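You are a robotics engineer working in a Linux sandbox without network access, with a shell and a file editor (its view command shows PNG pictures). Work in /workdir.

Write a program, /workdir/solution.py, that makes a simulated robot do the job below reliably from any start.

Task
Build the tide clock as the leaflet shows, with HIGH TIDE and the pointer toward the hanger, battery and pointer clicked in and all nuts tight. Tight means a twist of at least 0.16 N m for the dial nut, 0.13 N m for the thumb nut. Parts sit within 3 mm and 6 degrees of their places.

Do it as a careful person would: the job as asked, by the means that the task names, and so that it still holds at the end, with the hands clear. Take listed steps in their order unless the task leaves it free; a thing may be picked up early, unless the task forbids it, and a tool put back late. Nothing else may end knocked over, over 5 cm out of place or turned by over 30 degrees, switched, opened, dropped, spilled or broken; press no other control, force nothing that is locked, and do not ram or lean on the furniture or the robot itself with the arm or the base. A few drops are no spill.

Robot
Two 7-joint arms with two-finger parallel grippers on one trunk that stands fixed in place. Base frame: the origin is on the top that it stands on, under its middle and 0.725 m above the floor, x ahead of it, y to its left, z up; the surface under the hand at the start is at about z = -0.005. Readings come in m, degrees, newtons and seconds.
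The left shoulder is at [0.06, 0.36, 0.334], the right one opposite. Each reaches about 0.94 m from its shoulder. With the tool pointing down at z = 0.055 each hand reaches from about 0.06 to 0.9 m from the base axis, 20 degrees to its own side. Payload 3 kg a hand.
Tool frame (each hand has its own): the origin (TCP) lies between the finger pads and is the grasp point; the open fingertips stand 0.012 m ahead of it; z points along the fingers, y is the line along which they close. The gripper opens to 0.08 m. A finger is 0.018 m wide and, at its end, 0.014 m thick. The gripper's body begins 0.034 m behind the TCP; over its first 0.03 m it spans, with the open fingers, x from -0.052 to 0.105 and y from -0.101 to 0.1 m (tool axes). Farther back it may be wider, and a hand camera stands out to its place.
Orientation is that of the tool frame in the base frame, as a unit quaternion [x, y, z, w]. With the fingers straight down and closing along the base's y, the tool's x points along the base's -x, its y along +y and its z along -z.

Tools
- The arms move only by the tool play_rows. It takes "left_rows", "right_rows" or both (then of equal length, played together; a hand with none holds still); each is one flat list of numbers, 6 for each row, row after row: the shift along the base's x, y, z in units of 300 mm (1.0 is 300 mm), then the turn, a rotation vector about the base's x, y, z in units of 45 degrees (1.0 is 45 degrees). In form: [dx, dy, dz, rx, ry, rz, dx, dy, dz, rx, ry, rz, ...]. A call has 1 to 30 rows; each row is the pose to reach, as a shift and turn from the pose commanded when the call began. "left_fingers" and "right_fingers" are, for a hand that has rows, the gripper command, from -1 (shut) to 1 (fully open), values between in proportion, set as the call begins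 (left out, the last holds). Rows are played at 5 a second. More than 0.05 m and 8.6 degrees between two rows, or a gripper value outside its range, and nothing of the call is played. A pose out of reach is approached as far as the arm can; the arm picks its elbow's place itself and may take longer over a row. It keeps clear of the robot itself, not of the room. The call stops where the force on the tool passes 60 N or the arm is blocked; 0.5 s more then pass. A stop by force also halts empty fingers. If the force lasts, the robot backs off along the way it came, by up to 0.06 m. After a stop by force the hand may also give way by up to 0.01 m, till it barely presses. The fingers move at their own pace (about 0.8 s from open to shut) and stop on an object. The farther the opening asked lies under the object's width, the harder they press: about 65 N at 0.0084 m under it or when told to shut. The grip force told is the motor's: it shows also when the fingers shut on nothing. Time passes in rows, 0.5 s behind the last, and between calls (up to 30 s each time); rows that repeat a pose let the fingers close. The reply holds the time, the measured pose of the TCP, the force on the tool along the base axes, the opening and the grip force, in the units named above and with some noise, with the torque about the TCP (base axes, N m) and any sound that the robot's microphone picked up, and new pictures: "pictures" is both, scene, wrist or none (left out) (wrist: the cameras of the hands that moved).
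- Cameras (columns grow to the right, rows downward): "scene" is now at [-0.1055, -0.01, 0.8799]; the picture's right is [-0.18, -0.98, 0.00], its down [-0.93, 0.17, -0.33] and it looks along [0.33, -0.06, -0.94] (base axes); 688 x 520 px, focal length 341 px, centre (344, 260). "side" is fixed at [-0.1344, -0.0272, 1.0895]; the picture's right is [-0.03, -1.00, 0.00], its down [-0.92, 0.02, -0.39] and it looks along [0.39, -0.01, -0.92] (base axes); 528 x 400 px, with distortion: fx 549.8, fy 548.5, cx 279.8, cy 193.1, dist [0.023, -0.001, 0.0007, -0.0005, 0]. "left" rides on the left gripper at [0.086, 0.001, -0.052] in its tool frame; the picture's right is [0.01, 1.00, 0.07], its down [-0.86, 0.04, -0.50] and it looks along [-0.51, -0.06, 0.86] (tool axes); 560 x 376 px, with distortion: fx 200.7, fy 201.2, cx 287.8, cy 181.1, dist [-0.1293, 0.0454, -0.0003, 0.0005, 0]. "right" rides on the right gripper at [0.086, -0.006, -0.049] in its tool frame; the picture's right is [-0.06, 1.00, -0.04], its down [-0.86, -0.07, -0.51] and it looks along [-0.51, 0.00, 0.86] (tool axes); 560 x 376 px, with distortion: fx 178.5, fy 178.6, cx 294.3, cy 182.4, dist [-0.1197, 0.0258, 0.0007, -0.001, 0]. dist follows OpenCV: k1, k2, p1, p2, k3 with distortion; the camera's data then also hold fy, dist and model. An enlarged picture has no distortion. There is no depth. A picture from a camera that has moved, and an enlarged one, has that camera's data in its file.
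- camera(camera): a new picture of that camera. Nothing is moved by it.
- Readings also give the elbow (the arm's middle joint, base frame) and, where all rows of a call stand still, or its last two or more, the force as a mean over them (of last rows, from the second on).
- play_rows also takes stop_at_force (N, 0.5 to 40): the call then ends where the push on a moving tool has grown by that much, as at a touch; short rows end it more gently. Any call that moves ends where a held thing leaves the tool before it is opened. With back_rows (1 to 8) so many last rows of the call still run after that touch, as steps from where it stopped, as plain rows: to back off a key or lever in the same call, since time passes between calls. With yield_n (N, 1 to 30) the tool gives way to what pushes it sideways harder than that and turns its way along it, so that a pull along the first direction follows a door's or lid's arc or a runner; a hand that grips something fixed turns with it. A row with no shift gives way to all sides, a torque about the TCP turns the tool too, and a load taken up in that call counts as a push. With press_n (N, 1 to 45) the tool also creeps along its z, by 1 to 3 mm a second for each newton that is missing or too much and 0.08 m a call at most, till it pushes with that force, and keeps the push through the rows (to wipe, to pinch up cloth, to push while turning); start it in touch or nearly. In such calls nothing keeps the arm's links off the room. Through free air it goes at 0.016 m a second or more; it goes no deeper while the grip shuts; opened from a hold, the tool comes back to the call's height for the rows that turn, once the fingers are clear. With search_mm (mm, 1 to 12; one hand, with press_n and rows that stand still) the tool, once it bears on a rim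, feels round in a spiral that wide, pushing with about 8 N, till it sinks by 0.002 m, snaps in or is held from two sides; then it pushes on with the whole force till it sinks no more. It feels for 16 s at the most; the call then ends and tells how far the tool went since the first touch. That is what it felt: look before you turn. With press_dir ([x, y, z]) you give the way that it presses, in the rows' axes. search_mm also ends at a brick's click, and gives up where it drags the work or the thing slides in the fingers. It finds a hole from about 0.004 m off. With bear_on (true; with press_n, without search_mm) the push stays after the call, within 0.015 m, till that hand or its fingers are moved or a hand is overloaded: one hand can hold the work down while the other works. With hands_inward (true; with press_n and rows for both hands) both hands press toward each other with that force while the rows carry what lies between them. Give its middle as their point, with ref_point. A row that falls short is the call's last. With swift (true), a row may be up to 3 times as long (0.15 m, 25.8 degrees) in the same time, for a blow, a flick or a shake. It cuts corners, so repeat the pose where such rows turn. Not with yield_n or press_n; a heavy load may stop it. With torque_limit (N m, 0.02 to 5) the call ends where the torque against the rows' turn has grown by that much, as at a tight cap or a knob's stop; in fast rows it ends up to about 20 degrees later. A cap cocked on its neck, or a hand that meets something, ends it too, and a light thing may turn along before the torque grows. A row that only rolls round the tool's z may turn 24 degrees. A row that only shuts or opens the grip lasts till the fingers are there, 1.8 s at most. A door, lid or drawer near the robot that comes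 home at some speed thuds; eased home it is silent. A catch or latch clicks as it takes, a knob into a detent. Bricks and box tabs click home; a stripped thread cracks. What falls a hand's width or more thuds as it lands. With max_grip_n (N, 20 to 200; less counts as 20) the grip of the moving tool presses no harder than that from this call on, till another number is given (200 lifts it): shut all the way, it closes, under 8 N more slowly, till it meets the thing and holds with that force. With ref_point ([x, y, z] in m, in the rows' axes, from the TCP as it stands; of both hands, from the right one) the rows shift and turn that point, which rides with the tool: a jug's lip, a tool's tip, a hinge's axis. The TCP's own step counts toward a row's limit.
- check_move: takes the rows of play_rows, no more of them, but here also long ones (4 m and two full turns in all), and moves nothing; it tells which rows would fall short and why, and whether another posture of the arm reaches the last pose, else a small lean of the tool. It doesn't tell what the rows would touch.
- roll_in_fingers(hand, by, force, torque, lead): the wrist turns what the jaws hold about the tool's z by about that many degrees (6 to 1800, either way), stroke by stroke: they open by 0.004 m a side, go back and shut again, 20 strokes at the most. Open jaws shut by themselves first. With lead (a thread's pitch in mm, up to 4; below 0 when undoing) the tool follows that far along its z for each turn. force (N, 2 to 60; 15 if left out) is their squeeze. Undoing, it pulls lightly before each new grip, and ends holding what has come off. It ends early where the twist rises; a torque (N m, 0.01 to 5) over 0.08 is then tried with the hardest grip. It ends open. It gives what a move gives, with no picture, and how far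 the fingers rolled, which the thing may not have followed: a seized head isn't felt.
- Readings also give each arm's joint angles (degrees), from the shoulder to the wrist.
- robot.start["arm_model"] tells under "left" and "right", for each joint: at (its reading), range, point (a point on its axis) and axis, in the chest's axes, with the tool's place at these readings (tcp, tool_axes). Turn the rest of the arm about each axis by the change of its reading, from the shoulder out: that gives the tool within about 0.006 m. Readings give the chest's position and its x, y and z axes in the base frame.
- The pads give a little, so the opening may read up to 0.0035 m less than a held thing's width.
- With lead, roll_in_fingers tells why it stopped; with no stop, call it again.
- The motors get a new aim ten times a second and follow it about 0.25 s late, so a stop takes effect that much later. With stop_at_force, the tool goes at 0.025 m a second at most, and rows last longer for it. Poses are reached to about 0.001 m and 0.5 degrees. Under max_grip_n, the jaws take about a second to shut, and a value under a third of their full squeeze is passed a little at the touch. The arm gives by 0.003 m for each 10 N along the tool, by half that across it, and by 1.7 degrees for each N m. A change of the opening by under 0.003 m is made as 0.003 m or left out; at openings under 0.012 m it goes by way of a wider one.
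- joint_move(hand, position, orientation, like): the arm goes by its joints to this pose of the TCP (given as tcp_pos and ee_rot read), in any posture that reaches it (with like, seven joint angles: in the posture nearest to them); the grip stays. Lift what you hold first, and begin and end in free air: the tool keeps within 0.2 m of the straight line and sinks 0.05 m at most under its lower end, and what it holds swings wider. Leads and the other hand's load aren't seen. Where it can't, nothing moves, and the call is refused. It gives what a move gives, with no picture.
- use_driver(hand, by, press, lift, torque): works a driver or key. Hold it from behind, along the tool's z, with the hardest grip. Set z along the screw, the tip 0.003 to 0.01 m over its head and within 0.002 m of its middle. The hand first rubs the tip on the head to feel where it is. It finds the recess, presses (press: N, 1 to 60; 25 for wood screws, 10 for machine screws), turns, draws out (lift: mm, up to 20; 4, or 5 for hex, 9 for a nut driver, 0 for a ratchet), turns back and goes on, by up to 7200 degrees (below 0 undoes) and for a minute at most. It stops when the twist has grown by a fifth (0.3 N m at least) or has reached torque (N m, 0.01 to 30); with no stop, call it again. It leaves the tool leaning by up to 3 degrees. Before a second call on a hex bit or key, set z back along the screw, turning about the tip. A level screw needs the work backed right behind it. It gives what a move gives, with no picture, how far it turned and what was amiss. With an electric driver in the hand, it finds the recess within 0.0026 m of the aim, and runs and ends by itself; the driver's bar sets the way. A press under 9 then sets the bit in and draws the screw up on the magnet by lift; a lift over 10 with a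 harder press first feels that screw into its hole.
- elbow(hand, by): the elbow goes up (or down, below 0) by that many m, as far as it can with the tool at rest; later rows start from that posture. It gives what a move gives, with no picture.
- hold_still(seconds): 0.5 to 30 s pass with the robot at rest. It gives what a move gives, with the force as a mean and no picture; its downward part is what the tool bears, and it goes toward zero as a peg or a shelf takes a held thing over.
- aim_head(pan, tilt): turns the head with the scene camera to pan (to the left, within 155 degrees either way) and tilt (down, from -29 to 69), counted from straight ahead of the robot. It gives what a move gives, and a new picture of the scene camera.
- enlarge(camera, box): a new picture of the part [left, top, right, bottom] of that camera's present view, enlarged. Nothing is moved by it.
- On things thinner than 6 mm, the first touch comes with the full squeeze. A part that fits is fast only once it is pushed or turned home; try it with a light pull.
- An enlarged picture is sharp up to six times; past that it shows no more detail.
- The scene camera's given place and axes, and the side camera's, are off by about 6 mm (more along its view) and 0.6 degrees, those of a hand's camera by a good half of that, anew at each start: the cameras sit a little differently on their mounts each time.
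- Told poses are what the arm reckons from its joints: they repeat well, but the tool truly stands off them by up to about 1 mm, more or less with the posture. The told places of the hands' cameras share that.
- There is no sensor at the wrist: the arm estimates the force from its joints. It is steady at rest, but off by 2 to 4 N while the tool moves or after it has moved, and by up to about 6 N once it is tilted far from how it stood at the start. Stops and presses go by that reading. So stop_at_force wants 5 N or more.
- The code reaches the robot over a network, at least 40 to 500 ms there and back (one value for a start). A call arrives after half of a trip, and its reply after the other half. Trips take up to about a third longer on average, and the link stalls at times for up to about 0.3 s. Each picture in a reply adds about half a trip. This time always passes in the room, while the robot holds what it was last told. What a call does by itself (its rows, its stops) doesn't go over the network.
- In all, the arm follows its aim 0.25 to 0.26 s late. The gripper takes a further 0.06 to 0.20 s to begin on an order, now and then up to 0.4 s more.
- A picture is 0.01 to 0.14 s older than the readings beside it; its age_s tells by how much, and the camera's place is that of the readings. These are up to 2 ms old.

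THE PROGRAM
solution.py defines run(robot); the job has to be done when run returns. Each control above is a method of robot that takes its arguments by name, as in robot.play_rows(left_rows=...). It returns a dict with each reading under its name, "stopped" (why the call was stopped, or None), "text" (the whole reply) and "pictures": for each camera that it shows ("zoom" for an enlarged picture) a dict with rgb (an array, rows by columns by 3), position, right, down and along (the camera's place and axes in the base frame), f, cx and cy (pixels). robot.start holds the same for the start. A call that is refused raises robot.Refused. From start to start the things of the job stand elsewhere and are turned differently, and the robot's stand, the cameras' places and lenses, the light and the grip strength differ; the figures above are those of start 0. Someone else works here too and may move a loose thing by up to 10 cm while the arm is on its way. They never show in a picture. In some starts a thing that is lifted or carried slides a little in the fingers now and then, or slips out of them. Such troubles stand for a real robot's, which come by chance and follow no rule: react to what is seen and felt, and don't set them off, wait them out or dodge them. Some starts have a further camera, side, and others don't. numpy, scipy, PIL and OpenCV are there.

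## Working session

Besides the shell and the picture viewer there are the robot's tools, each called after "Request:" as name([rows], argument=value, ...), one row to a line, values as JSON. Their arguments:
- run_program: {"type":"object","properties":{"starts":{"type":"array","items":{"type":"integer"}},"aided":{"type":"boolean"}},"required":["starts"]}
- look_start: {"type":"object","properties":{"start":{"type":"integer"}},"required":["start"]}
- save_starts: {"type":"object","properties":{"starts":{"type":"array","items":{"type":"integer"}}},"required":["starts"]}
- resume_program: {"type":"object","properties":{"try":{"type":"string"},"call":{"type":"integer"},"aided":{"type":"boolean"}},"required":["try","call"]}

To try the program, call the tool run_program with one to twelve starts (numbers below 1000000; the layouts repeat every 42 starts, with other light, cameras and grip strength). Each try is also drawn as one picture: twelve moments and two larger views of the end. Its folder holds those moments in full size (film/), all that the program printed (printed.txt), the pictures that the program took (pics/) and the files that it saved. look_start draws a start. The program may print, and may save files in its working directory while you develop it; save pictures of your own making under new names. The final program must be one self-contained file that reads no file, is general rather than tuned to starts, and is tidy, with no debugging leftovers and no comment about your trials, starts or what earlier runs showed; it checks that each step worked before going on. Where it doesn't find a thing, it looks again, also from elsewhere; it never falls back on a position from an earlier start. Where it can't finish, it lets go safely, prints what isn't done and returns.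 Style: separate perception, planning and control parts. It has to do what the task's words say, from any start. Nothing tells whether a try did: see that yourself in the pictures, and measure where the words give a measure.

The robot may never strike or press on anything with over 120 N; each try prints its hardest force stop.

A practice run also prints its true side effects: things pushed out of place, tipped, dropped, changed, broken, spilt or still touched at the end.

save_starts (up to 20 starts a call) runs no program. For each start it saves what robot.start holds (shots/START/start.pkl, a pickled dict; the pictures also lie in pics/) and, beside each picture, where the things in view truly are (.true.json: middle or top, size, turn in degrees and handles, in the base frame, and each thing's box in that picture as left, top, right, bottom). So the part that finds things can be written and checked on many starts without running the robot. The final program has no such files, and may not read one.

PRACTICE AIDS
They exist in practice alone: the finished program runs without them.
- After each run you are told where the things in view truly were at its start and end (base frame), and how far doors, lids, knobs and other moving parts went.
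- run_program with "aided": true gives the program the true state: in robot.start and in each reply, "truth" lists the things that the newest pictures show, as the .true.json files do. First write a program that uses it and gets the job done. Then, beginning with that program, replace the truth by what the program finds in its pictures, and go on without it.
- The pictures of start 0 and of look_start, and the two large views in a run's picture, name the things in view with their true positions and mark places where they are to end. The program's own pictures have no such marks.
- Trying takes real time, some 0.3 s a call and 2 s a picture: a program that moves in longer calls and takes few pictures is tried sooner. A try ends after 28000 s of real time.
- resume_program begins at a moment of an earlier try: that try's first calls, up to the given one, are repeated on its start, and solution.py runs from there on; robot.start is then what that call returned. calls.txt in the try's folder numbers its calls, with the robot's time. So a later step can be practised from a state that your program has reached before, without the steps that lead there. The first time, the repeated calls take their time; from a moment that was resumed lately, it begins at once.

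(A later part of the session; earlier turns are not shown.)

```bash
cd /workdir && cat src/p_job.py; cat dev/hooks.py; cat dev/x_log.py dev/x_once.py; cat lg
```

```text
# ======================================================================================
# Control: the job
# ======================================================================================

THREAD_PITCH = 1.0 * MM
LAST_GAP = 0.45 * MM  # from this height above its seat a nut is turned in small steps
RUNNING_FORCE, HOLDING_FORCE, MOST_CLICK_FORCE = 6.0, 30.0, 52.0
TIGHT_TWIST = 0.25
PROBE_OFFSETS = np.vstack([np.zeros(3), around(0.6, 0, 6), around(1.2, 0, 10), around(1.9, 0, 14)]) * MM
TRIES_PER_STEP = 8


class Builder:
    """Puts the parts into the clock, one at a time."""

    def __init__(self, robot):
        self.robot = robot
        self.room = Room(find_table(View(robot.start["pictures"]["scene"], np.zeros(6)), NOMINAL_LEVEL))
        self.arms = {hand: Arm(robot, hand, self.room) for hand in HANDS}
        self.lookout = Lookout(robot, self.room, self.arms)
        self.move = None
        self.tried = []

    def candidates(self, thing, seat):
        """Moves for a thing, the best first; a change of hands counts against a move, and so do failed tries."""
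        def cost(move):
            arm = self.arms[move.hand]
            return move.cost + 0.6 * arm.parked + 0.4 * (not arm.calibrated) + self.tried.count(move.key)
        direct = sorted(moves_into_clock(self.room, thing, seat), key=cost)
        yield from (move for move in direct if cost(move) < 4)
        yield from (move for move in moves_to_table(self.room, thing, seat) if self.tried.count(move.key) < 2)
        yield from (move for move in direct if cost(move) >= 4)

    def within_reach(self, arm, thing, move):
        bulk = Bulk(move.width + SLACK_TO_TAKE)
        taking, leaving = tool_pose(thing.body, move.grip), tool_pose(move.goal, move.grip)
        onward = next(self.room.routes(arm.hand, taking, leaving, bulk), None)
        return bool(onward and arm.way(taking, bulk, onward))

    def choose(self, thing, seat):
        """A move that the robot can make, planned on a close look by the hand that is to make it, and that look."""
        views, refused = {}, set()
        for _ in range(80):
            move = next((m for m in self.candidates(thing, seat) if m.key not in refused), None)
            if not move:
                break
            arm = self.lookout.use(move.hand)
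            if not self.within_reach(arm, thing, move):
                refused.add(move.key)
            elif arm in views:
                self.tried.append(move.key)
                return move, views[arm]
            else:
                views = {arm: self.lookout.study(arm, thing, tool_pose(thing.body, move.grip), move.width + SLACK_TO_TAKE)}
        raise Setback(f"no hand can get at the {thing.kind.name}")

    def holds(self, arm):
        return max(self.move.width - 4.5 * MM, 1 * MM) < arm.opening < self.move.width + 2.5 * MM

    def take(self, arm, thing, from_above):
        room, move = self.room, self.move
        pose = tool_pose(thing.body, move.grip)
        hover = max(thing.body.top + 0.004 - thing.body.to_room(move.grip.spot)[2], 0.016)
        if not arm.travel(pose.raised(hover), move.width + SLACK_TO_TAKE):
            raise Setback(f"there is no way to the {thing.kind.name}")
        thing.body, score = triangulate(thing, room.level, from_above, arm.look(thing.body.edges, 0.012), arm.screens)
        if score < 0.35:
            raise Setback(f"the {thing.kind.name} is no longer under the hand")
        move.grip = raised_over_rest(room, thing, [move.grip])[0]
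        pose = tool_pose(thing.body, move.grip)
        arm.go(pose.at_height(arm.aim.p[2]))
        if arm.feel_down(pose.p[2], 2.5 * MM):
            raise Setback(f"the fingers met something above the {thing.kind.name}")
        arm.set_fingers(0.0)
        if not self.holds(arm):
            raise Setback(f"the fingers did not close on the {thing.kind.name}")
        held = thing.body.at(arm.pose.inverse() @ thing.body.pose)
        arm.load = Thing(thing.kind, held.at(held.pose.shifted(held.to_room(move.grip.spot) * (0, -1, 0))))
        room.loose.remove(thing)
        arm.rise()

    def let_go(self, arm):
        arm.ease_off()
        arm.set_fingers(self.move.width + SLACK_TO_LEAVE)
        arm.load = None
        arm.rise(0.02)

    def set_down(self, arm, first=()):
        """Puts the load on the table, at the first free place where nothing turns out to lie under it."""
        room, taken = self.room, []
        for goal in itertools.chain(first, resting_places(room, arm.hand, arm.load, self.move.grip)):
            pose = tool_pose(goal, self.move.grip)
            if any(flat_distance(goal.pose.p, place) < 0.03 for place in taken) or not arm.travel(pose.raised(0.022)):
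                continue
            arm.feel_down(pose.p[2] - 0.006)
            if arm.pose.p[2] < pose.p[2] + 0.004 or len(taken) == 2:
                room.loose.append(Thing(arm.load.kind, goal))
                return self.let_go(arm)
            taken.append(goal.pose.p)
            arm.rise()
        raise Setback(f"there is no free place for the {arm.load.kind.name}")

    def seat_pose(self, arm, seat, height):
        """The tool's pose that holds the load upright over its seat, its foot at a height in the case's drawing."""
        wanted, held = self.room.seated(seat).pose, arm.load.body.pose
        planned, symmetry = self.move.goal.pose.yaw, seat.kind.symmetry
        yaw = planned + wrap(wanted.yaw - planned, symmetry) if symmetry else planned
        foot = wanted.at_height(self.room.clock.body.to_room((0, 0, height))[2]).p
        R = turn((0, 0, yaw)) @ held.R.T if symmetry else pointing_down(yaw + self.move.grip.yaw)
        return Pose(foot - R @ held.p, R)

    def bring_over(self, arm, seat):
        for _ in range(3):
            if not arm.travel(self.seat_pose(arm, seat, CASE.shape.height).raised(0.018)):
                raise Setback(f"there is no way to the clock with the {seat.name}")
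            if self.lookout.track_clock(arm):
                break
            self.lookout.study(arm, self.room.clock, arm.aim)
        else:
            raise Setback("the clock is not under the hand")
        if not self.holds(arm) or not self.lookout.line_up(arm, seat):
            raise Setback(f"the {seat.name} has slipped in the fingers")

    def lower_into(self, arm, seat):
        """Lowers the load until it rests at its landing height, probing round if it stops higher."""
        pose = self.seat_pose(arm, seat, seat.landing)
        deep_enough = pose.p[2] + 1.6 * MM
        arm.go(self.seat_pose(arm, seat, seat.entry).raised(0.004))
        for offset in PROBE_OFFSETS:
            if offset.any():
                clear = arm.pose.p[2] + 2 * MM
                arm.follow([arm.aim.at_height(clear), pose.shifted(offset).at_height(clear)])
            if not arm.feel_down(pose.p[2] - 4.5 * MM, 1 * MM) or not self.holds(arm):
                break
            if arm.pose.p[2] < deep_enough:
                return
            if not offset.any() and not self.lookout.track_clock(arm):
                break
        raise Setback(f"the {seat.name} does not go into its place")

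    def push_home(self, arm, z):
        """Presses harder and harder until something clicks; else tells whether the tool is down at a height."""
        for force in np.linspace(10, MOST_CLICK_FORCE, 7):
            if arm.heard_click:
                break
            arm.bear_down(force)
        return arm.heard_click or arm.pose.p[2] < z + 0.8 * MM

    def press_in(self, arm, seat):
        """Clicks in a part that lies on its catch, with the tips of the shut fingers."""
        room, part = self.room, self.room.seated(seat)
        top = part.to_room(vec(0, -4 * (seat.kind is BATTERY), seat.kind.shape.height)) - UP * room.gap(seat)
        for pose in poses_to_press(room, arm.hand, top, part.pose.yaw + vec(90, 270)):
            if arm.travel(pose.raised(0.026), 0.0):
                arm.go(pose.raised(0.01))
                arm.feel_down(pose.p[2] - 0.002)
                clicked = self.push_home(arm, pose.p[2] + 0.7 * MM)
                arm.rise(0.02)
                return clicked
        return False

    def tighten(self, arm, seat, span):
        """Turns a nut step by step while holding the clock down with it; tells whether it came tight."""
        arm.set_fingers(0.0)
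        arm.bear_down(HOLDING_FORCE)
        twists, tight = [], False
        for _ in range(int(span / 22.5)):
            arm.roll(-22.5)
            twists.append(arm.twist)
            tight = self.lookout.watch_turning(arm, seat) > 2.5
            if tight or arm.twist - np.median(twists) > TIGHT_TWIST:
                break
        loaded = arm.twist
        arm.ease_off()
        arm.set_fingers(self.move.width + SLACK_TO_TAKE)
        return tight or loaded - arm.twist > TIGHT_TWIST

    def screw_down(self, arm, seat):
        """Runs a nut, which sits on its thread, down stroke by stroke; tells whether it came tight."""
        room, still, opening = self.room, np.zeros(3), self.move.width + SLACK_TO_TAKE
        gap, idle_strokes = room.gap(seat), 0
        while idle_strokes < 5:
            point = tool_pose(room.seated(seat), self.move.grip).p
            low, high = stroke_range(room, arm.hand, point, opening)
            if flat_distance(point, arm.aim.p) > 0.01 or arm.aim.p[2] > point[2] + 0.01:
                if not arm.travel(Pose(point, pointing_down(high)).raised(0.02), opening) or arm.feel_down(point[2]):
                    return False
            yaw = Posture(arm.hand, arm.aim).yaw
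            if arm.load:
                back, arm.load = high - yaw, None
                arm.ease_off()
                arm.roll(back, first=[still])
            else:
                back = (high - yaw + 1) // 45 * 45
                arm.roll(back, first=[still], last=[point - arm.aim.p], opening=opening)
            span = yaw + back - low
            free = min(span, (gap - LAST_GAP) / THREAD_PITCH * 360)
            advance = max(free, 0) / 360 * THREAD_PITCH
            if free > 40:
                push = UP * RUNNING_FORCE * GIVE
                arm.roll(-free, first=[still, -push], last=[push - UP * advance], opening=0.0)
            elif self.tighten(arm, seat, span):
                return True
            before, gap = gap, self.lookout.gauge_nut(arm, seat, advance)
            idle_strokes = 0 if before - gap > max(0.4 * advance, 0.1 * MM) else idle_strokes + 1
        return False

    def insert(self, seat):
        """Brings a part from the table to its seat, where the hand keeps hold of it."""
        room = self.room
        for _ in range(3):
            thing = self.lookout.find(seat.kind)
            self.move, view = self.choose(thing, seat)
            arm = self.arms[self.move.hand]
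            self.take(arm, thing, view)
            if self.move.into_clock:
                break
            self.set_down(arm, [self.move.goal])
        else:
            raise Setback(f"the {seat.name} cannot be taken so that it fits")
        self.bring_over(arm, seat)
        arm.heard_click = False
        self.lower_into(arm, seat)
        part = room.seated(seat)
        room.build_in(seat, part.at(part.pose.at_height(arm.carried.pose.p[2])))

    def fasten(self, arm, seat):
        """Clicks a part in or screws it down, if it needs that, and lets go of it; tells whether it is fast."""
        if seat.kind in (DIAL_NUT, THUMB_NUT):
            fast = self.screw_down(arm, seat)
            self.let_go(arm)
            return fast
        if arm.load:
            if seat.kind is POINTER:
                self.push_home(arm, -math.inf)
            self.let_go(arm)
        return seat.kind not in (BATTERY, POINTER) or arm.heard_click or self.press_in(arm, seat)

    def fit_part(self, seat):
        room, lookout = self.room, self.lookout
        if seat in room.fitted:
            arm = lookout.use(self.move.hand)
            lookout.study(arm, room.clock, arm.aim)
        else:
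            self.insert(seat)
            arm = self.arms[self.move.hand]
        fast = self.fasten(arm, seat)
        room.build_in(seat, lookout.inspect(arm, seat, seat.place[2] if fast else room.fitted[seat][0][2]))
        if seat not in room.fitted or not fast:
            raise Setback(f"the {seat.name} does not sit as it should")
        self.tried.clear()

    def free_hands(self):
        """Leaves both hands empty, open and above the table."""
        for arm in self.arms.values():
            if arm.parked:
                continue
            if arm.load and self.holds(arm):
                arm.rise()
                self.set_down(arm)
            elif self.move:
                self.let_go(arm)

    def attempt(self, step):
        """Does a step, starting over with a new survey after a setback; tells whether it got done."""
        for again in range(TRIES_PER_STEP):
            try:
                if again:
                    self.free_hands()
                    self.lookout.survey()
                step()
                return True
            except (Setback, self.robot.Refused) as setback:
                print(f"Setback: {setback}")
        return False

    def begin(self):
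        for arm in self.arms.values():
            arm.play(straight(arm.aim, arm.aim.at_height(max(arm.aim.p[2], 0.36))))
        self.lookout.survey()

    def finish(self):
        self.free_hands()
        for arm in self.arms.values():
            arm.park()


def run(robot):
    builder = Builder(robot)
    undone = list(SEATS)
    if builder.attempt(builder.begin):
        while undone and builder.attempt(lambda: builder.fit_part(undone[0])):
            undone.pop(0)
    builder.attempt(builder.finish)
    print("Not done: " + ", ".join(seat.name for seat in undone) if undone else "The tide clock is built.")


import sys,time,pickle,traceback,os,numpy as np,cv2
SKIP=('left_','right_','chest','head','clock','left joints','right joints')
def go(G,robot,main,stop_on_setback=False):
    log=open('log.txt','w',buffering=1); t0=time.time(); N=[0]; TR={}; depth=[0]; clock=[0]; out=sys.stdout
    def L(*a): print('%3d %4.0f'%(N[0],clock[0]),*a,file=log)
    G['L']=L; G['TR']=TR; G['N']=N
    def P(*a): L('PRINT',*a); print('[%d]'%N[0],*a,file=out)
    G['print']=P
    f3=lambda v,k=1000:'['+' '.join('%.1f'%(x*k) for x in v)+']'
    class Proxy:
        start=robot.start; Refused=robot.Refused
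        def __reduce__(s): return (int,())
        def __getattr__(s,name):
            def call(**kw):
                N[0]+=1
                try: o=getattr(robot,name)(**kw)
                except robot.Refused as e: L('  . REFUSED',name,e); raise
                clock[0]=o.get('clock',clock[0])
                if o.get('truth') is not None: TR[N[0]]=o['truth']
                h=kw.get('hand') or next((h for h in('left','right') if h+'_rows' in kw),None)
                ex=' | '.join(l for l in o['text'].split('\n') if not l.startswith(SKIP)).replace("the force on the tool changed by as much as was asked; the commanded pose now lies on the row's line, as far along as the tool got",'FORCE')
                if name=='check_move': L('  . check',h,'ok' if 'every row' in ex else ex[:260])
                elif h: L('  .',name[:5],h[0],len(kw.get(h+'_rows',()))//6,f3(o[h+'_tcp_pos']),'F',f3(o[h+'_ft_force'],1),'Tz',o[h+'_ft_torque'][2],'w%.1f'%(o[h+'_grip_width']*1e3),'q',np.round(o[h+'_joint angles']).astype(int).tolist(),ex[:200])
                else: L('  .',name,kw.get('camera',''))
                return o
            return call
    fits=[]; _fit=G['fit']
    def fit(body,views,free,screens=(),**k):
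        F=_fit(body,views,free,screens,**k); fits.append((F,views,list(screens),body)); return F
    G['fit']=fit
    _look=G['Camera'].look
    def look(s,*a,**k): v=_look(s,*a,**k); v.n=N[0]; return v
    G['Camera'].look=look
    OFF={'case':('wooden clock case',-21),'movement':('clock movement',4),'dial':('tide dial',0),'ring':('porthole ring',0),'battery':('clock battery',0),'dial nut':('dial nut',0),'pointer':('clock pointer',-17),'thumb nut':('thumb nut',0)}
    def kindname(b): return next((k.name for k in G['KINDS'] if k.shape is b.shape),'leaflet' if b.shape is G['LEAFLET'] else 'case')
    def err(b,n=None):
        name=kindname(b)
        if name not in OFF or not TR: return ''
        T=[t for k in ([n] if n in TR else sorted(TR)[-5:]) for t in TR[k] if t['name']==OFF[name][0]]
        if not T: return 'no-truth'
        d=lambda t:b.pose.p-np.array([*(np.array(t['centre'])+G['heading'](t['yaw']+90)*OFF[name][1]*b.size*.001)[:2],t['centre'][2]-.007*b.size if name=='battery' else t['foot_top_z'][0]])
        t=min(T,key=lambda t:np.linalg.norm(d(t))); sym=0 if 'nut' in name else 180 if name=='ring' else 360
        return 'ERR'+f3(d(t))+(' y%.1f'%G['wrap'](b.pose.yaw-t['yaw'],sym) if sym else '')+(' truetilt%d'%t['tilt'] if t['tilt'] else '')
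    G['err']=err
    def show(b): return '%s %s yaw%.1f'%(kindname(b),f3(b.pose.p),b.pose.yaw)+(' tilt%.1f'%b.pose.tilt if b.pose.tilt>0.01 else '')
    def save(tag,F):
        os.makedirs('ov',exist_ok=True); ims={}
        for f,views,screens,_ in F:
            for v in views:
                im=ims.setdefault(getattr(v,'n',0),cv2.resize(v.rgb,None,fx=1.5,fy=1.5,interpolation=cv2.INTER_CUBIC))
                t=G['Trace'](f.body,v,screens)
                if len(t.index):
                    for p,q in zip(t.pixels,t.nearest_edges(.0003)[1]):
                        c=((p+0.5)*1.5-0.5)*16; cv2.circle(im,(int(c[0]),int(c[1])),18,(0,255,0) if q>0.4 else (255,0,255),-1,cv2.LINE_AA,4)
        for n,im in ims.items(): cv2.imwrite('ov_%03d_%s.jpg'%(n,tag),im[...,::-1],[1,88])
    def hook(owner,name,mode):
        f=owner[name] if isinstance(owner,dict) else getattr(owner,name)
        def w(*a,**k):
            i=len(fits)
            if mode=='step': L('>>',name,*[getattr(x,'name',None) or getattr(getattr(x,'kind',None),'name','') for x in a[1:]],'real%.0f'%(time.time()-t0))
            if name=='fit_part':
                B=a[0]; G['BUILDER']=B
                class Pk(pickle.Pickler):
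                    def persistent_id(s,o): return ids.get(id(o))
                ids={id(o):k for k,o in consts().items()}; Pk(open('state_%d.pkl'%N[0],'wb')).dump((B,a[1]))
            r=None
            try: r=f(*a,**k); return r
            finally:
                F=fits[i:]
                if mode=='fits':
                    for x,v,_,b0 in F: L(' ',name,show(x.body),'d',f3(x.body.pose.p-b0.pose.p),'sc%.2f n%d'%(x.score(),len(x.trust)),err(x.body,v[-1].n))
                    save(name,F)
                if name=='find_again':
                    th=a[2]; L(' ',name,r,show(th.body),'sc%.2f'%th.score,err(th.body,a[3].n)); save(name,[x for x in F if x[0].body is th.body] or F[-1:])
                if name=='gather':
                    for th in a[0].room.things: L('  seen',show(th.body),'sc%.2f'%th.score,err(th.body))
                if name=='calibrate':
                    L('  calib',a[1].hand,f3(a[1].camera.error[:3]),np.round(a[1].camera.error[3:],2),'size%.4f level%.1f'%(a[0].room.size,a[0].room.level*1e3),['%.2f'%x[0].score() for x in F[-8:]],err(a[0].room.clock.body)); save(name,[x for x in F if len(x[1])>2][-1:])
                if name=='choose' and r: m=r[0]; L('  move',m.hand,'clock' if m.into_clock else 'table',np.round(m.grip.spot,1),m.grip.yaw,'pitch',m.grip.pitch,'cost%.2f'%m.cost)
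                if name in('gauge_nut','watch_turning','tighten','push_home'): L('  =',name,r if r is None or isinstance(r,(bool,np.bool_)) else '%.2f'%(r*(1e3 if name=='gauge_nut' else 1)))
                if name=='lower_into' and a[1].load: L('  landed at %.2f'%a[0].room.clock.body.to_drawing(a[1].carried.pose.p)[2],'off',f3(a[1].carried.pose.p-a[0].room.seated(a[2]).pose.p))
                if name=='fit_part': del fits[:]
        if isinstance(owner,dict): owner[name]=w
        else: setattr(owner,name,w)
    proxy=Proxy()
    def consts():
        C={'robot':proxy}
        for k,o in G.items():
            if isinstance(o,type) and o.__module__==G['Pose'].__module__: C[k]=o
        for k in (G['CASE'],*G['KINDS']): C['kind '+k.name]=k; C['shape '+k.name]=k.shape
        for s in G['SEATS']: C['seat '+s.name]=s
        return C
    def restore(path):
        C=consts()
        class U(pickle.Unpickler):
            def persistent_load(s,k): return C[k]
        N[0]=int(path.split('_')[-1][:-4]); return U(open(path,'rb')).load()
    G['restore']=restore
    for n in('track_clock','line_up','inspect','watch_turning','gauge_nut'): hook(G['Lookout'],n,'fits')
    hook(G,'triangulate','fits')
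    for n in('find_again','gather'): hook(G['Lookout'],n,'')
    for n in('survey','search_table','calibrate','study'): hook(G['Lookout'],n,'step')
    for n in('fit_part','choose','take','set_down','bring_over','lower_into','press_in','push_home','screw_down','tighten','free_hands'):
        if hasattr(G['Builder'],n): hook(G['Builder'],n,'step')
    try: main(proxy)
    except Exception: P(traceback.format_exc()[-900:])
    L('END real%.0f'%(time.time()-t0)); pickle.dump(TR,open('truth.pkl','wb'))
_run=run
def run(robot):
    import sys; sys.path.insert(0,'/workdir/dev')
    import hooks
    hooks.go(globals(),robot,_run)
TRIES_PER_STEP=3
#!/bin/bash
f=$(ls -d /workdir/runs/$1*/ | head -1)log.txt
awk -v a=${2:-0} -v b=${3:-99999} '$1>=a && $1<=b' $f | if [ -z "$4" ]; then grep -v '   \. \|inspect case'; else sed 's/ q \[[^]]*\]//'; fi | cut -c1-${W:-170}
```

```bash
cd /workdir; ls runs | tail -20
```

```text
022_start26
022_start32
022_start5
023_start7
024_start2
025_start11
025_start12
025_start2
025_start3
026_start11
026_start2
026_start3
027_start11
027_start12
027_start2
027_start3
028_start11
028_start12
028_start2
028_start3
```

View /workdir/start0/pics/000_scene.png

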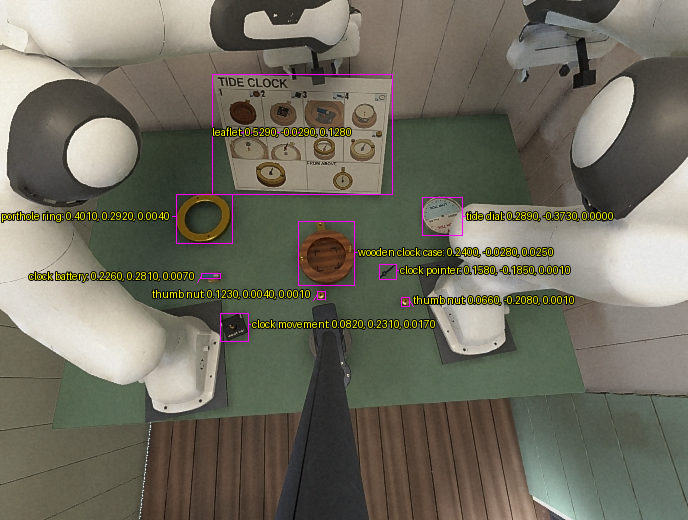

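```bash
cd /workdir && W=150 ./lg 028_start2 | sed -n 1,400p | grep -n "fit_part" ; W=160 ./lg 028_start2 200 330 all
```

```text
12: 17    9 >> fit_part movement real40
43: 57   70 >> fit_part movement real113
59: 82  110 >> fit_part battery real153
80:119  151 >> fit_part dial real201
99:140  168 >> fit_part dial real230
118:161  197 >> fit_part dial real267
135:186  238 >> fit_part dial nut real312
205:268  368 >> fit_part pointer real507
225:293  393 >> fit_part ring real545
244:354  462 >> fit_part first thumb nut real660
267:448  562 >> fit_part first thumb nut real863
378:541  725 >> fit_part first thumb nut real1220
200  256   . check left ok
201  260   . play_ l 8 [394.2 -42.4 111.8] F [0.4 -1.5 0.1] Tz 0.11 w0.0 
202  260   . enlarge left
202  260   find_again True case [388.5 -60.5 -7.7] yaw-134.0 sc0.69 ERR[-0.7 -3.7 0.3] y0.0
203  264   . elbow l 0 [394.6 -42.3 111.8] F [0.8 0.2 -0.4] Tz -0.08 w0.0 left hand out of reach, approached as far as the arm can: row 1
204  264   . check left ok
205  268   . play_ l 19 [389.8 -130.0 83.1] F [0.1 -0.5 0.8] Tz 0.09 w0.0 
206  269   . play_ l 1 [390.0 -129.8 83.1] F [0.0 -0.5 0.8] Tz 0.09 w0.0 
207  271   . play_ l 2 [390.3 -129.6 55.6] F [0.7 -0.8 -1.1] Tz 0.02 w0.0 
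208  274   . play_ l 25 [390.8 -129.9 36.1] F [1.0 -1.2 0.7] Tz 0.05 w0.0 stopped in row 15 (left hand): FORCE
209  275   . play_ l 1 [390.8 -129.9 36.0] F [-0.4 0.7 5.5] Tz 0.06 w0.0 
210  276   . play_ l 2 [390.2 -129.1 82.1] F [1.8 -0.4 0.3] Tz 0.04 w0.0 
211  276   . enlarge left
211  276   calib left [-3.0 0.8 -0.2] [-0.41  0.29 -0.39] size0.9793 level-8.7 ['0.82', '0.82', '0.75', '0.77', '0.79', '0.81', '0.81', '0.72'] ERR[-1.0 -0.7 -0
212  276   . check left ok
212  276 >> study  dial nut   real356
213  276   . check left ok
214  281   . play_ l 21 [270.5 -275.6 82.0] F [1.5 -2.3 0.4] Tz 0.0 w26.0 
215  281   . enlarge left
215  281   find_again True dial nut [308.4 -361.2 -8.7] yaw0.0 sc0.91 ERR[-0.6 0.8 -0.7]
216  281   . check left ok
216  281   move left clock [0.  0.  2.5] 315 pitch 0.0 cost0.82
216  281 >> take  dial nut  real361
217  281   . check left ok
218  283   . play_ l 4 [308.7 -361.0 82.0] F [0.1 -0.9 1.1] Tz 0.12 w26.0 
219  286   . play_ l 3 [308.5 -361.3 21.5] F [0.9 -1.4 0.8] Tz 0.03 w26.0 
220  286   . enlarge left
220  286   triangulate dial nut [307.9 -361.7 -8.6] yaw0.0 d [-0.5 -0.5 0.1] sc0.60 n178 ERR[-1.1 0.3 -0.6]
220  286   triangulate dial nut [307.9 -361.7 -8.6] yaw0.0 d [0.0 0.0 0.0] sc0.84 n90 ERR[-1.1 0.3 -0.6]
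221  287   . play_ l 1 [307.5 -362.4 21.8] F [0.4 -2.0 0.1] Tz 0.04 w26.0 
222  289   . play_ l 7 [307.8 -362.1 5.6] F [0.7 0.1 1.5] Tz 0.02 w26.0 
223  290   . play_ l 1 [307.8 -362.2 5.8] F [0.7 0.0 1.9] Tz 0.02 w16.1 
224  292   . play_ l 4 [307.6 -362.1 84.0] F [0.1 -1.1 -0.5] Tz -0.05 w16.1 
224  292 >> bring_over  dial nut real371
225  292   . check left ok
226  294   . play_ l 8 [388.5 -57.8 88.8] F [0.9 -1.7 -0.3] Tz 0.06 w16.1 
227  294   . enlarge left
227  294   track_clock case [388.2 -57.1 -8.2] yaw-133.2 d [0.0 -0.4 0.1] sc0.75 n331 ERR[-1.0 -0.4 -0.2] y0.8
228  294   . enlarge left
228  294   line_up dial nut [388.2 -57.7 74.4] yaw16.8 tilt0.2 d [-0.1 0.0 -0.0] sc0.93 n62 ERR[-0.8 0.3 -0.6]
228  294   line_up dial nut [387.8 -57.4 74.1] yaw16.8 tilt0.5 d [-0.5 0.3 -0.3] sc0.93 n63 ERR[-1.2 0.6 -0.9]
228  294   line_up movement [388.6 -57.4 -2.3] yaw-133.0 d [-0.1 0.1 0.0] sc0.82 n45 ERR[-0.2 0.4 -0.3] y1.0
228  294 >> lower_into  dial nut real376
229  296   . play_ l 2 [388.8 -57.9 62.7] F [1.2 -0.3 -0.1] Tz 0.09 w16.1 
230  300   . play_ l 22 [389.1 -57.9 46.1] F [0.3 -0.5 0.9] Tz -0.02 w16.1 stopped in row 21 (left hand): FORCE
231  301   . play_ l 1 [389.2 -58.0 46.1] F [-0.4 0.7 5.5] Tz -0.02 w16.1 
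231  301   landed at 40.71 off [0.3 -0.5 5.6]
231  301 >> screw_down  dial nut real386
232  302   . play_ l 1 [389.2 -57.9 46.1] F [0.2 -0.5 0.9] Tz -0.02 w16.1 
233  305   . play_ l 13 [389.3 -58.2 46.4] F [1.8 0.0 -1.2] Tz -0.03 w16.1 
234  309   . play_ l 16 [388.7 -57.5 45.6] F [1.4 -3.1 0.4] Tz 0.04 w16.1 
235  309   . enlarge left
235  309   gauge_nut case [388.0 -56.2 -8.2] yaw-133.2 d [-0.2 0.9 0.0] sc0.58 n55 ERR[-2.1 1.3 -0.2] y102.8
235  309   gauge_nut dial nut [388.4 -56.5 30.1] yaw-133.2 d [0.0 0.0 -0.7] sc0.81 n58 ERR[-0.6 0.5 -0.9]
235  309   gauge_nut dial nut [388.4 -56.5 32.2] yaw-133.2 d [0.0 0.0 0.3] sc0.14 n61 ERR[-0.6 0.5 1.2]
235  309   gauge_nut dial nut [388.4 -56.5 30.1] yaw-133.2 d [0.0 0.0 0.3] sc0.81 n58 ERR[-0.6 0.5 -0.9]
235  309   = gauge_nut 4.03
236  313   . play_ l 14 [388.4 -56.5 44.5] F [0.8 -0.9 -1.5] Tz -0.02 w26.1 
237  317   . play_ l 15 [388.3 -57.1 43.7] F [0.4 0.3 -1.1] Tz -0.03 w16.3 
238  317   . enlarge left
238  317   gauge_nut case [388.2 -55.9 -8.2] yaw-133.2 d [0.3 0.2 0.0] sc0.53 n53 ERR[-1.8 1.6 -0.2] y102.8
238  317   gauge_nut dial nut [388.6 -56.2 29.3] yaw-133.2 d [0.0 0.0 -0.1] sc0.79 n59 ERR[-0.4 0.8 -1.7]
238  317   gauge_nut dial nut [388.6 -56.2 29.3] yaw-133.2 d [0.0 0.0 -1.1] sc0.79 n59 ERR[-0.4 0.8 -1.7]
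238  317   gauge_nut dial nut [388.6 -56.2 29.3] yaw-133.2 d [0.0 0.0 0.9] sc0.79 n59 ERR[-0.4 0.8 -1.7]
238  317   = gauge_nut 3.19
239  320   . play_ l 14 [388.9 -56.3 44.0] F [1.4 -0.5 0.0] Tz 0.14 w26.2 
240  324   . play_ l 15 [388.4 -56.5 42.9] F [1.6 -2.4 -0.8] Tz 0.14 w16.3 
241  324   . enlarge left
241  324   gauge_nut case [388.1 -55.5 -8.2] yaw-133.2 d [-0.1 0.4 0.0] sc0.56 n53 ERR[-0.9 2.0 -0.2] y102.8
241  324   gauge_nut dial nut [388.5 -55.8 28.5] yaw-133.2 d [0.0 0.0 -0.1] sc0.78 n58 ERR[-0.5 1.2 -1.5]
241  324   gauge_nut dial nut [388.5 -55.8 28.5] yaw-133.2 d [0.0 0.0 -1.1] sc0.78 n58 ERR[-0.5 1.2 -1.5]
241  324   gauge_nut dial nut [388.5 -55.8 28.5] yaw-133.2 d [0.0 0.0 0.9] sc0.78 n58 ERR[-0.5 1.2 -1.5]
241  324   = gauge_nut 2.36
242  328   . play_ l 14 [388.7 -56.3 42.8] F [0.9 -0.4 1.1] Tz 0.12 w26.2 
243  332   . play_ l 15 [388.5 -56.4 42.1] F [0.7 -1.7 1.0] Tz 0.07 w16.3 
244  332   . enlarge left
244  332   gauge_nut case [388.0 -55.4 -8.2] yaw-133.2 d [-0.1 0.1 0.0] sc0.55 n43 ERR[-1.0 2.1 -0.2] y102.8
244  332   gauge_nut dial nut [388.4 -55.7 28.0] yaw-133.2 d [0.0 0.0 0.3] sc0.83 n59 ERR[-0.6 1.3 -1.0]
244  332   gauge_nut dial nut [388.4 -55.7 28.0] yaw-133.2 d [0.0 0.0 -0.7] sc0.83 n59 ERR[-0.6 1.3 -1.0]
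244  332   gauge_nut dial nut [388.4 -55.7 26.9] yaw-133.2 d [0.0 0.0 0.1] sc0.19 n59 ERR[-0.6 1.3 -2.1]
244  332   = gauge_nut 1.92
245  335   . play_ l 14 [388.2 -55.9 42.3] F [0.0 -0.6 0.2] Tz -0.04 w26.2 
246  339   . play_ l 15 [388.4 -56.0 41.6] F [-0.4 -0.1 1.0] Tz 0.11 w16.3 
247  339   . enlarge left
247  339   gauge_nut case [388.3 -55.0 -8.2] yaw-133.2 d [0.3 0.5 0.0] sc0.56 n43 ERR[-0.8 1.5 -0.2] y102.8
247  339   gauge_nut dial nut [388.7 -55.2 27.3] yaw-133.2 d [0.0 0.0 -0.0] sc0.82 n59 ERR[-0.3 0.8 -1.7]
247  339   gauge_nut dial nut [388.7 -55.2 27.3] yaw-133.2 d [0.0 0.0 -1.0] sc0.82 n59 ERR[-0.3 0.8 -1.7]
247  339   gauge_nut dial nut [388.7 -55.2 27.3] yaw-133.2 d [0.0 0.0 1.0] sc0.82 n59 ERR[-0.3 0.8 -1.7]
247  339   = gauge_nut 1.17
248  343   . play_ l 14 [388.6 -55.7 41.5] F [0.6 -1.5 0.8] Tz 0.19 w26.2 
249  347   . play_ l 15 [388.3 -55.3 40.6] F [0.7 -1.4 1.2] Tz 0.04 w16.3 
250  347   . enlarge left
250  347   gauge_nut case [388.5 -55.2 -8.2] yaw-133.2 d [0.2 -0.3 0.0] sc0.64 n41 ERR[-0.8 0.6 -0.2] y103.8
250  347   gauge_nut dial nut [388.9 -55.5 27.4] yaw-133.2 d [0.0 0.0 0.8] sc0.84 n57 ERR[-0.1 -0.5 -0.6]
250  347   gauge_nut dial nut [388.9 -55.5 27.4] yaw-133.2 d [0.0 0.0 -0.2] sc0.84 n57 ERR[-0.1 -0.5 -0.6]
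250  347   gauge_nut dial nut [388.9 -55.5 26.1] yaw-133.2 d [0.0 0.0 0.5] sc0.21 n57 ERR[-0.1 -0.5 -1.9]
250  347   = gauge_nut 1.24
251  351   . play_ l 14 [389.2 -55.9 42.1] F [1.2 -0.8 0.7] Tz 0.06 w26.2 
252  355   . play_ l 15 [388.9 -56.0 41.8] F [0.8 -0.9 0.3] Tz -0.03 w16.1 
253  355   . enlarge left
253  355   gauge_nut case [388.9 -55.3 -8.2] yaw-133.2 d [0.4 -0.1 0.0] sc0.65 n41 ERR[-0.6 0.8 -0.2] y104.8
253  355   gauge_nut dial nut [389.3 -55.6 26.5] yaw-133.2 d [0.0 0.0 -0.0] sc0.76 n60 ERR[-0.7 0.4 -1.5]
253  355   gauge_nut dial nut [389.3 -55.6 27.9] yaw-133.2 d [0.0 0.0 0.3] sc0.22 n58 ERR[-0.7 0.4 -0.1]
253  355   gauge_nut dial nut [389.3 -55.6 26.5] yaw-133.2 d [0.0 0.0 0.9] sc0.76 n60 ERR[-0.7 0.4 -1.5]
253  355   = gauge_nut 0.42
254  358   . play_ l 14 [389.7 -56.0 41.1] F [1.1 -0.3 0.1] Tz 0.04 w26.1 
254  358 >> tighten  dial nut  real490
255  359   . play_ l 1 [389.8 -56.0 41.2] F [0.6 -0.4 0.1] Tz 0.07 w16.1 
256  361   . play_ l 5 [390.0 -56.3 41.2] F [-7.0 8.1 24.7] Tz 0.06 w16.1 
257  362   . play_ l 1 [389.9 -56.7 41.2] F [-0.6 2.3 20.4] Tz 0.23 w15.9 
258  362   . enlarge left
258  362   watch_turning case [388.7 -56.0 -7.9] yaw-132.8 d [-0.2 -0.6 0.3] sc0.45 n221 ERR[-0.8 0.1 0.1] y105.2
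258  362   watch_turning case [388.8 -55.9 -7.9] yaw-146.0 d [-0.2 -0.7 0.3] sc0.57 n222 ERR[-0.7 0.2 0.1] y92.0
258  362   = watch_turning 12.73
259  363   . play_ l 1 [389.4 -55.8 41.4] F [2.9 -2.0 0.8] Tz -0.02 w15.9 
260  364   . play_ l 1 [389.3 -55.8 41.2] F [-0.1 -0.3 -0.1] Tz 0.1 w26.0 
260  364   = tighten True
261  364   . play_ l 1 [389.4 -55.9 41.4] F [-0.1 -0.3 -0.2] Tz 0.1 w26.0 
262  365   . play_ l 1 [389.4 -55.8 41.4] F [-0.1 -0.3 -0.2] Tz 0.1 w20.8 
263  366   . play_ l 3 [389.4 -55.8 101.4] F [1.4 -2.2 0.4] Tz 0.01 w20.8 
264  366   . enlarge left
264  366   track_clock case [388.7 -55.2 -7.5] yaw-147.9 d [-0.1 0.7 0.3] sc0.29 n381 ERR[-1.0 1.2 0.5] y91.1
264  366 >> study  case  real504
265  366   . check left ok
266  368   . play_ l 3 [409.3 -84.5 184.5] F [0.5 -1.0 -1.5] Tz -0.12 w20.8 
267  368   . enlarge left
267  368   find_again True case [388.9 -55.5 -8.7] yaw121.7 sc0.74 ERR[-0.8 0.9 -0.7] y0.7
268  368   . enlarge left
268  368   inspect case [388.7 -55.2 -7.5] yaw-147.9 d [-0.1 0.7 0.3] sc0.29 n381 ERR[-1.0 1.2 0.5] y91.1
268  368   inspect case [388.9 -55.5 -8.7] yaw121.7 d [0.4 0.0 0.0] sc0.72 n439 ERR[-0.8 0.9 -0.7] y0.7
268  368   inspect dial nut [388.3 -55.9 25.6] yaw121.7 d [-0.2 -0.1 0.0] sc0.68 n87 ERR[-0.7 0.1 -1.4]
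268  368 >> fit_part pointer real507
268  368 >> choose pointer pointer real507
269  368   . check left ok
269  368 >> study  pointer   real507
270  368   . check left ok
271  371   . play_ l 7 [289.7 -248.1 85.6] F [0.3 -1.0 0.6] Tz 0.07 w20.8 
272  371   . enlarge left
272  371   find_again True pointer [242.2 -174.1 -8.7] yaw-138.9 sc0.85 ERR[-1.9 0.3 -0.7] y0.1
273  371   . check left ok
273  371   move left clock [0.  0.  2.8] 270 pitch 0.0 cost0.13
273  371 >> take  pointer  real510
274  371   . check left ok
275  372   . play_ l 3 [242.5 -174.4 82.3] F [2.2 0.0 0.0] Tz -0.02 w20.8 
276  375   . play_ l 3 [242.4 -174.8 21.7] F [-0.4 0.3 0.2] Tz 0.02 w20.8 
277  375   . enlarge left
277  375   triangulate pointer [242.7 -173.9 -8.7] yaw-139.7 d [0.5 0.3 -0.1] sc0.57 n261 ERR[-1.4 0.6 -0.7] y-0.7
277  375   triangulate pointer [242.0 -174.4 -4.2] yaw-138.9 d [0.4 -0.2 -1.4] sc0.45 n262 ERR[-2.1 0.1 3.8] y0.1
277  375   triangulate pointer [242.8 -173.8 -8.7] yaw-139.7 d [0.1 0.1 0.0] sc0.75 n117 ERR[-1.3 0.6 -0.7] y-0.7
278  376   . play_ l 1 [242.3 -173.6 21.9] F [0.6 -0.3 0.2] Tz 0.04 w20.8 
279  378   . play_ l 7 [242.5 -174.3 6.4] F [0.7 -0.1 0.7] Tz 0.11 w20.8 
280  379   . play_ l 1 [242.5 -174.3 6.4] F [0.8 -0.1 0.8] Tz 0.11 w11.1 
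281  380   . play_ l 4 [242.5 -173.7 85.1] F [0.7 -1.6 -0.3] Tz 0.02 w11.1 
281  380 >> bring_over  pointer real521
282  380   . check left ok
283  384   . play_ l 14 [387.9 -56.1 89.3] F [-0.2 -0.3 0.5] Tz 0.06 w11.1 
284  384   . enlarge left
284  384   track_clock case [388.8 -55.0 -8.0] yaw122.4 d [-0.0 0.5 0.6] sc0.68 n345 ERR[-0.8 1.4 -0.0] y1.4
285  384   . enlarge left
285  384   line_up pointer [387.8 -55.6 74.5] yaw123.6 tilt0.1 d [-0.3 0.3 0.4] sc0.77 n85 ERR[-0.2 0.3 -0.5] y0.6
285  384   line_up pointer [388.7 -55.0 75.2] yaw123.7 tilt0.3 d [0.7 1.0 1.0] sc0.80 n85 ERR[0.8 0.9 0.2] y0.7
285  384   line_up movement [388.4 -55.5 -2.1] yaw122.6 d [-0.1 -0.3 0.0] sc0.65 n28 ERR[-0.3 0.5 -0.1] y1.6
285  384 >> lower_into  pointer real529
286  386   . play_ l 2 [388.5 -56.4 63.5] F [0.9 -1.4 0.3] Tz 0.23 w11.1 
287  389   . play_ l 14 [388.6 -55.7 51.4] F [0.7 1.0 2.8] Tz -0.02 w11.1 heard: snap
288  390   . play_ l 1 [388.6 -55.7 51.4] F [0.7 0.9 2.9] Tz -0.02 w11.1 
288  390   landed at 45.62 off [0.1 0.4 -0.2]
288  390 >> push_home   real540
288  390   = push_home True
289  390   . play_ l 1 [388.6 -55.6 51.4] F [1.2 0.0 0.6] Tz -0.02 w11.1 
290  392   . play_ l 1 [388.6 -55.6 51.3] F [0.9 0.3 0.1] Tz -0.04 w16.1 
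291  393   . play_ l 3 [388.0 -56.1 102.2] F [0.3 1.4 -2.0] Tz 0.01 w16.1 
292  393   . enlarge left
292  393   track_clock case [388.4 -55.0 -7.9] yaw122.5 d [-0.4 -0.1 0.1] sc0.75 n454 ERR[-1.2 1.4 0.1] y1.5
293  393   . enlarge left
293  393   inspect case [388.4 -55.0 -7.9] yaw122.5 d [-0.4 -0.1 0.1] sc0.75 n454 ERR[-1.2 1.4 0.1] y1.5
293  393   inspect pointer [388.3 -55.3 37.0] yaw122.5 d [-0.2 -0.2 0.0] sc0.85 n126 ERR[-0.8 0.9 -0.0] y0.5
293  393 >> fit_part ring real545
293  393 >> choose ring ring real545
294  393   . check left ok
294  393 >> study  ring   real546
295  393   . check left ok
296  398   . play_ l 21 [467.5 -269.0 100.8] F [0.4 -0.1 0.1] Tz -0.05 w32.1 
297  399   . play_ l 2 [473.1 -289.6 99.6] F [0.6 -1.9 1.0] Tz -0.04 w32.1 
298  399   . enlarge left
298  399   find_again True ring [430.1 -289.5 -8.7] yaw32.8 sc0.90 ERR[-0.9 -0.5 -0.7] y-0.2
299  399   . check left ok
299  399   move left clock [17.5 65.2  6. ] 165 pitch 0.0 cost0.69
299  399 >> take  ring  real552
300  399   . check left ok
301  402   . play_ l 4 [409.9 -226.8 81.9] F [0.8 0.5 0.7] Tz -0.02 w32.1 
302  404   . play_ l 3 [409.9 -227.3 25.8] F [0.5 -0.1 0.3] Tz -0.08 w32.1 
303  404   . enlarge left
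303  404   triangulate ring [430.2 -289.4 -8.8] yaw32.7 d [0.1 0.1 -0.2] sc0.75 n352 ERR[-0.8 -0.4 -0.8] y-0.3
303  404   triangulate ring [430.2 -289.3 -8.8] yaw32.7 d [0.0 0.0 0.0] sc0.75 n165 ERR[-0.8 -0.3 -0.8] y-0.3
304  405   . play_ l 1 [409.9 -227.1 25.9] F [0.5 -0.1 0.2] Tz -0.09 w32.1 
305  407   . play_ l 7 [409.9 -227.0 8.4] F [1.8 -1.1 -0.2] Tz 0.03 w32.1 
306  408   . play_ l 1 [409.6 -226.5 9.1] F [1.2 -0.1 1.2] Tz 0.04 w24.3 
307  410   . play_ l 4 [410.2 -226.6 87.6] F [0.3 -2.4 -3.1] Tz 0.04 w24.3 
307  410 >> bring_over  ring real562
308  410   . check left ok
309  413   . play_ l 13 [451.6 -34.6 92.4] F [1.4 -0.3 -2.5] Tz -0.08 w24.3 
310  413   . enlarge left
310  413   track_clock case [387.7 -56.5 -9.1] yaw121.7 d [0.0 -1.5 -1.2] sc0.66 n198 ERR[-1.9 -0.1 -1.1] y0.7
311  413   . enlarge left
311  413   line_up ring [387.9 -54.8 74.9] yaw-57.5 tilt0.4 d [-0.8 0.2 0.4] sc0.73 n97 ERR[-1.1 1.2 -0.1] y0.5
311  413   line_up ring [387.6 -55.2 74.6] yaw-57.4 tilt0.2 d [0.0 -0.2 0.0] sc0.75 n98 ERR[-1.4 0.8 -0.4] y0.6
311  413 >> lower_into  ring real569
312  415   . play_ l 1 [452.0 -37.5 77.0] F [0.1 0.0 -1.3] Tz 0.07 w24.3 
313  421   . play_ l 30 [452.1 -37.0 47.1] F [0.4 -1.3 -2.0] Tz -0.01 w24.3 
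314  424   . play_ l 11 [452.4 -37.2 42.3] F [-0.6 -0.8 -0.6] Tz 0.13 w24.3 stopped in row 9 (left hand): FORCE
315  424   . play_ l 1 [452.5 -37.3 42.2] F [-0.7 -0.8 2.6] Tz 0.11 w24.3 
316  424   . enlarge left
316  424   track_clock case [387.4 -58.3 -9.6] yaw121.0 d [-0.3 -1.0 -0.5] sc0.63 n223 ERR[-2.2 -1.9 -1.6] y-0.0
317  425   . play_ l 2 [452.3 -36.7 44.1] F [-0.6 -2.3 -3.0] Tz 0.11 w24.3 
318  427   . play_ l 9 [452.6 -36.5 42.5] F [1.1 -2.1 -1.7] Tz 0.12 w24.3 stopped in row 4 (left hand): FORCE
319  428   . play_ l 1 [452.9 -36.8 42.3] F [0.4 -1.3 3.4] Tz 0.16 w24.3 
320  428   . play_ l 2 [451.5 -36.3 43.8] F [-0.4 0.2 -1.4] Tz 0.07 w24.3 
321  430   . play_ l 9 [452.1 -36.4 42.3] F [0.5 -1.5 -1.7] Tz 0.09 w24.3 stopped in row 6 (left hand): FORCE
322  431   . play_ l 1 [452.2 -36.5 42.3] F [0.3 -1.4 2.7] Tz 0.12 w24.3 
323  432   . play_ l 2 [451.9 -37.0 43.7] F [-0.3 -0.8 -1.6] Tz 0.04 w24.3 
324  434   . play_ l 9 [451.6 -37.3 42.4] F [1.7 -2.9 -1.6] Tz 0.11 w24.3 stopped in row 6 (left hand): FORCE
325  434   . play_ l 1 [451.7 -37.4 42.3] F [0.6 -2.2 2.2] Tz 0.13 w24.3 
326  435   . play_ l 2 [451.8 -37.5 43.5] F [0.7 -0.4 -3.0] Tz 0.21 w24.3 
327  437   . play_ l 9 [451.7 -37.5 42.6] F [0.0 1.3 -2.6] Tz 0.16 w24.3 stopped in row 4 (left hand): FORCE
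328  438   . play_ l 1 [451.8 -37.5 42.4] F [-1.6 1.1 1.2] Tz 0.14 w24.3 
329  439   . play_ l 2 [451.7 -37.4 43.4] F [1.1 -0.1 -1.5] Tz 0.03 w24.3 
330  440   . play_ l 9 [452.1 -37.5 42.3] F [1.8 -0.3 -1.6] Tz -0.08 w24.3 stopped in row 4 (left hand): FORCE
```

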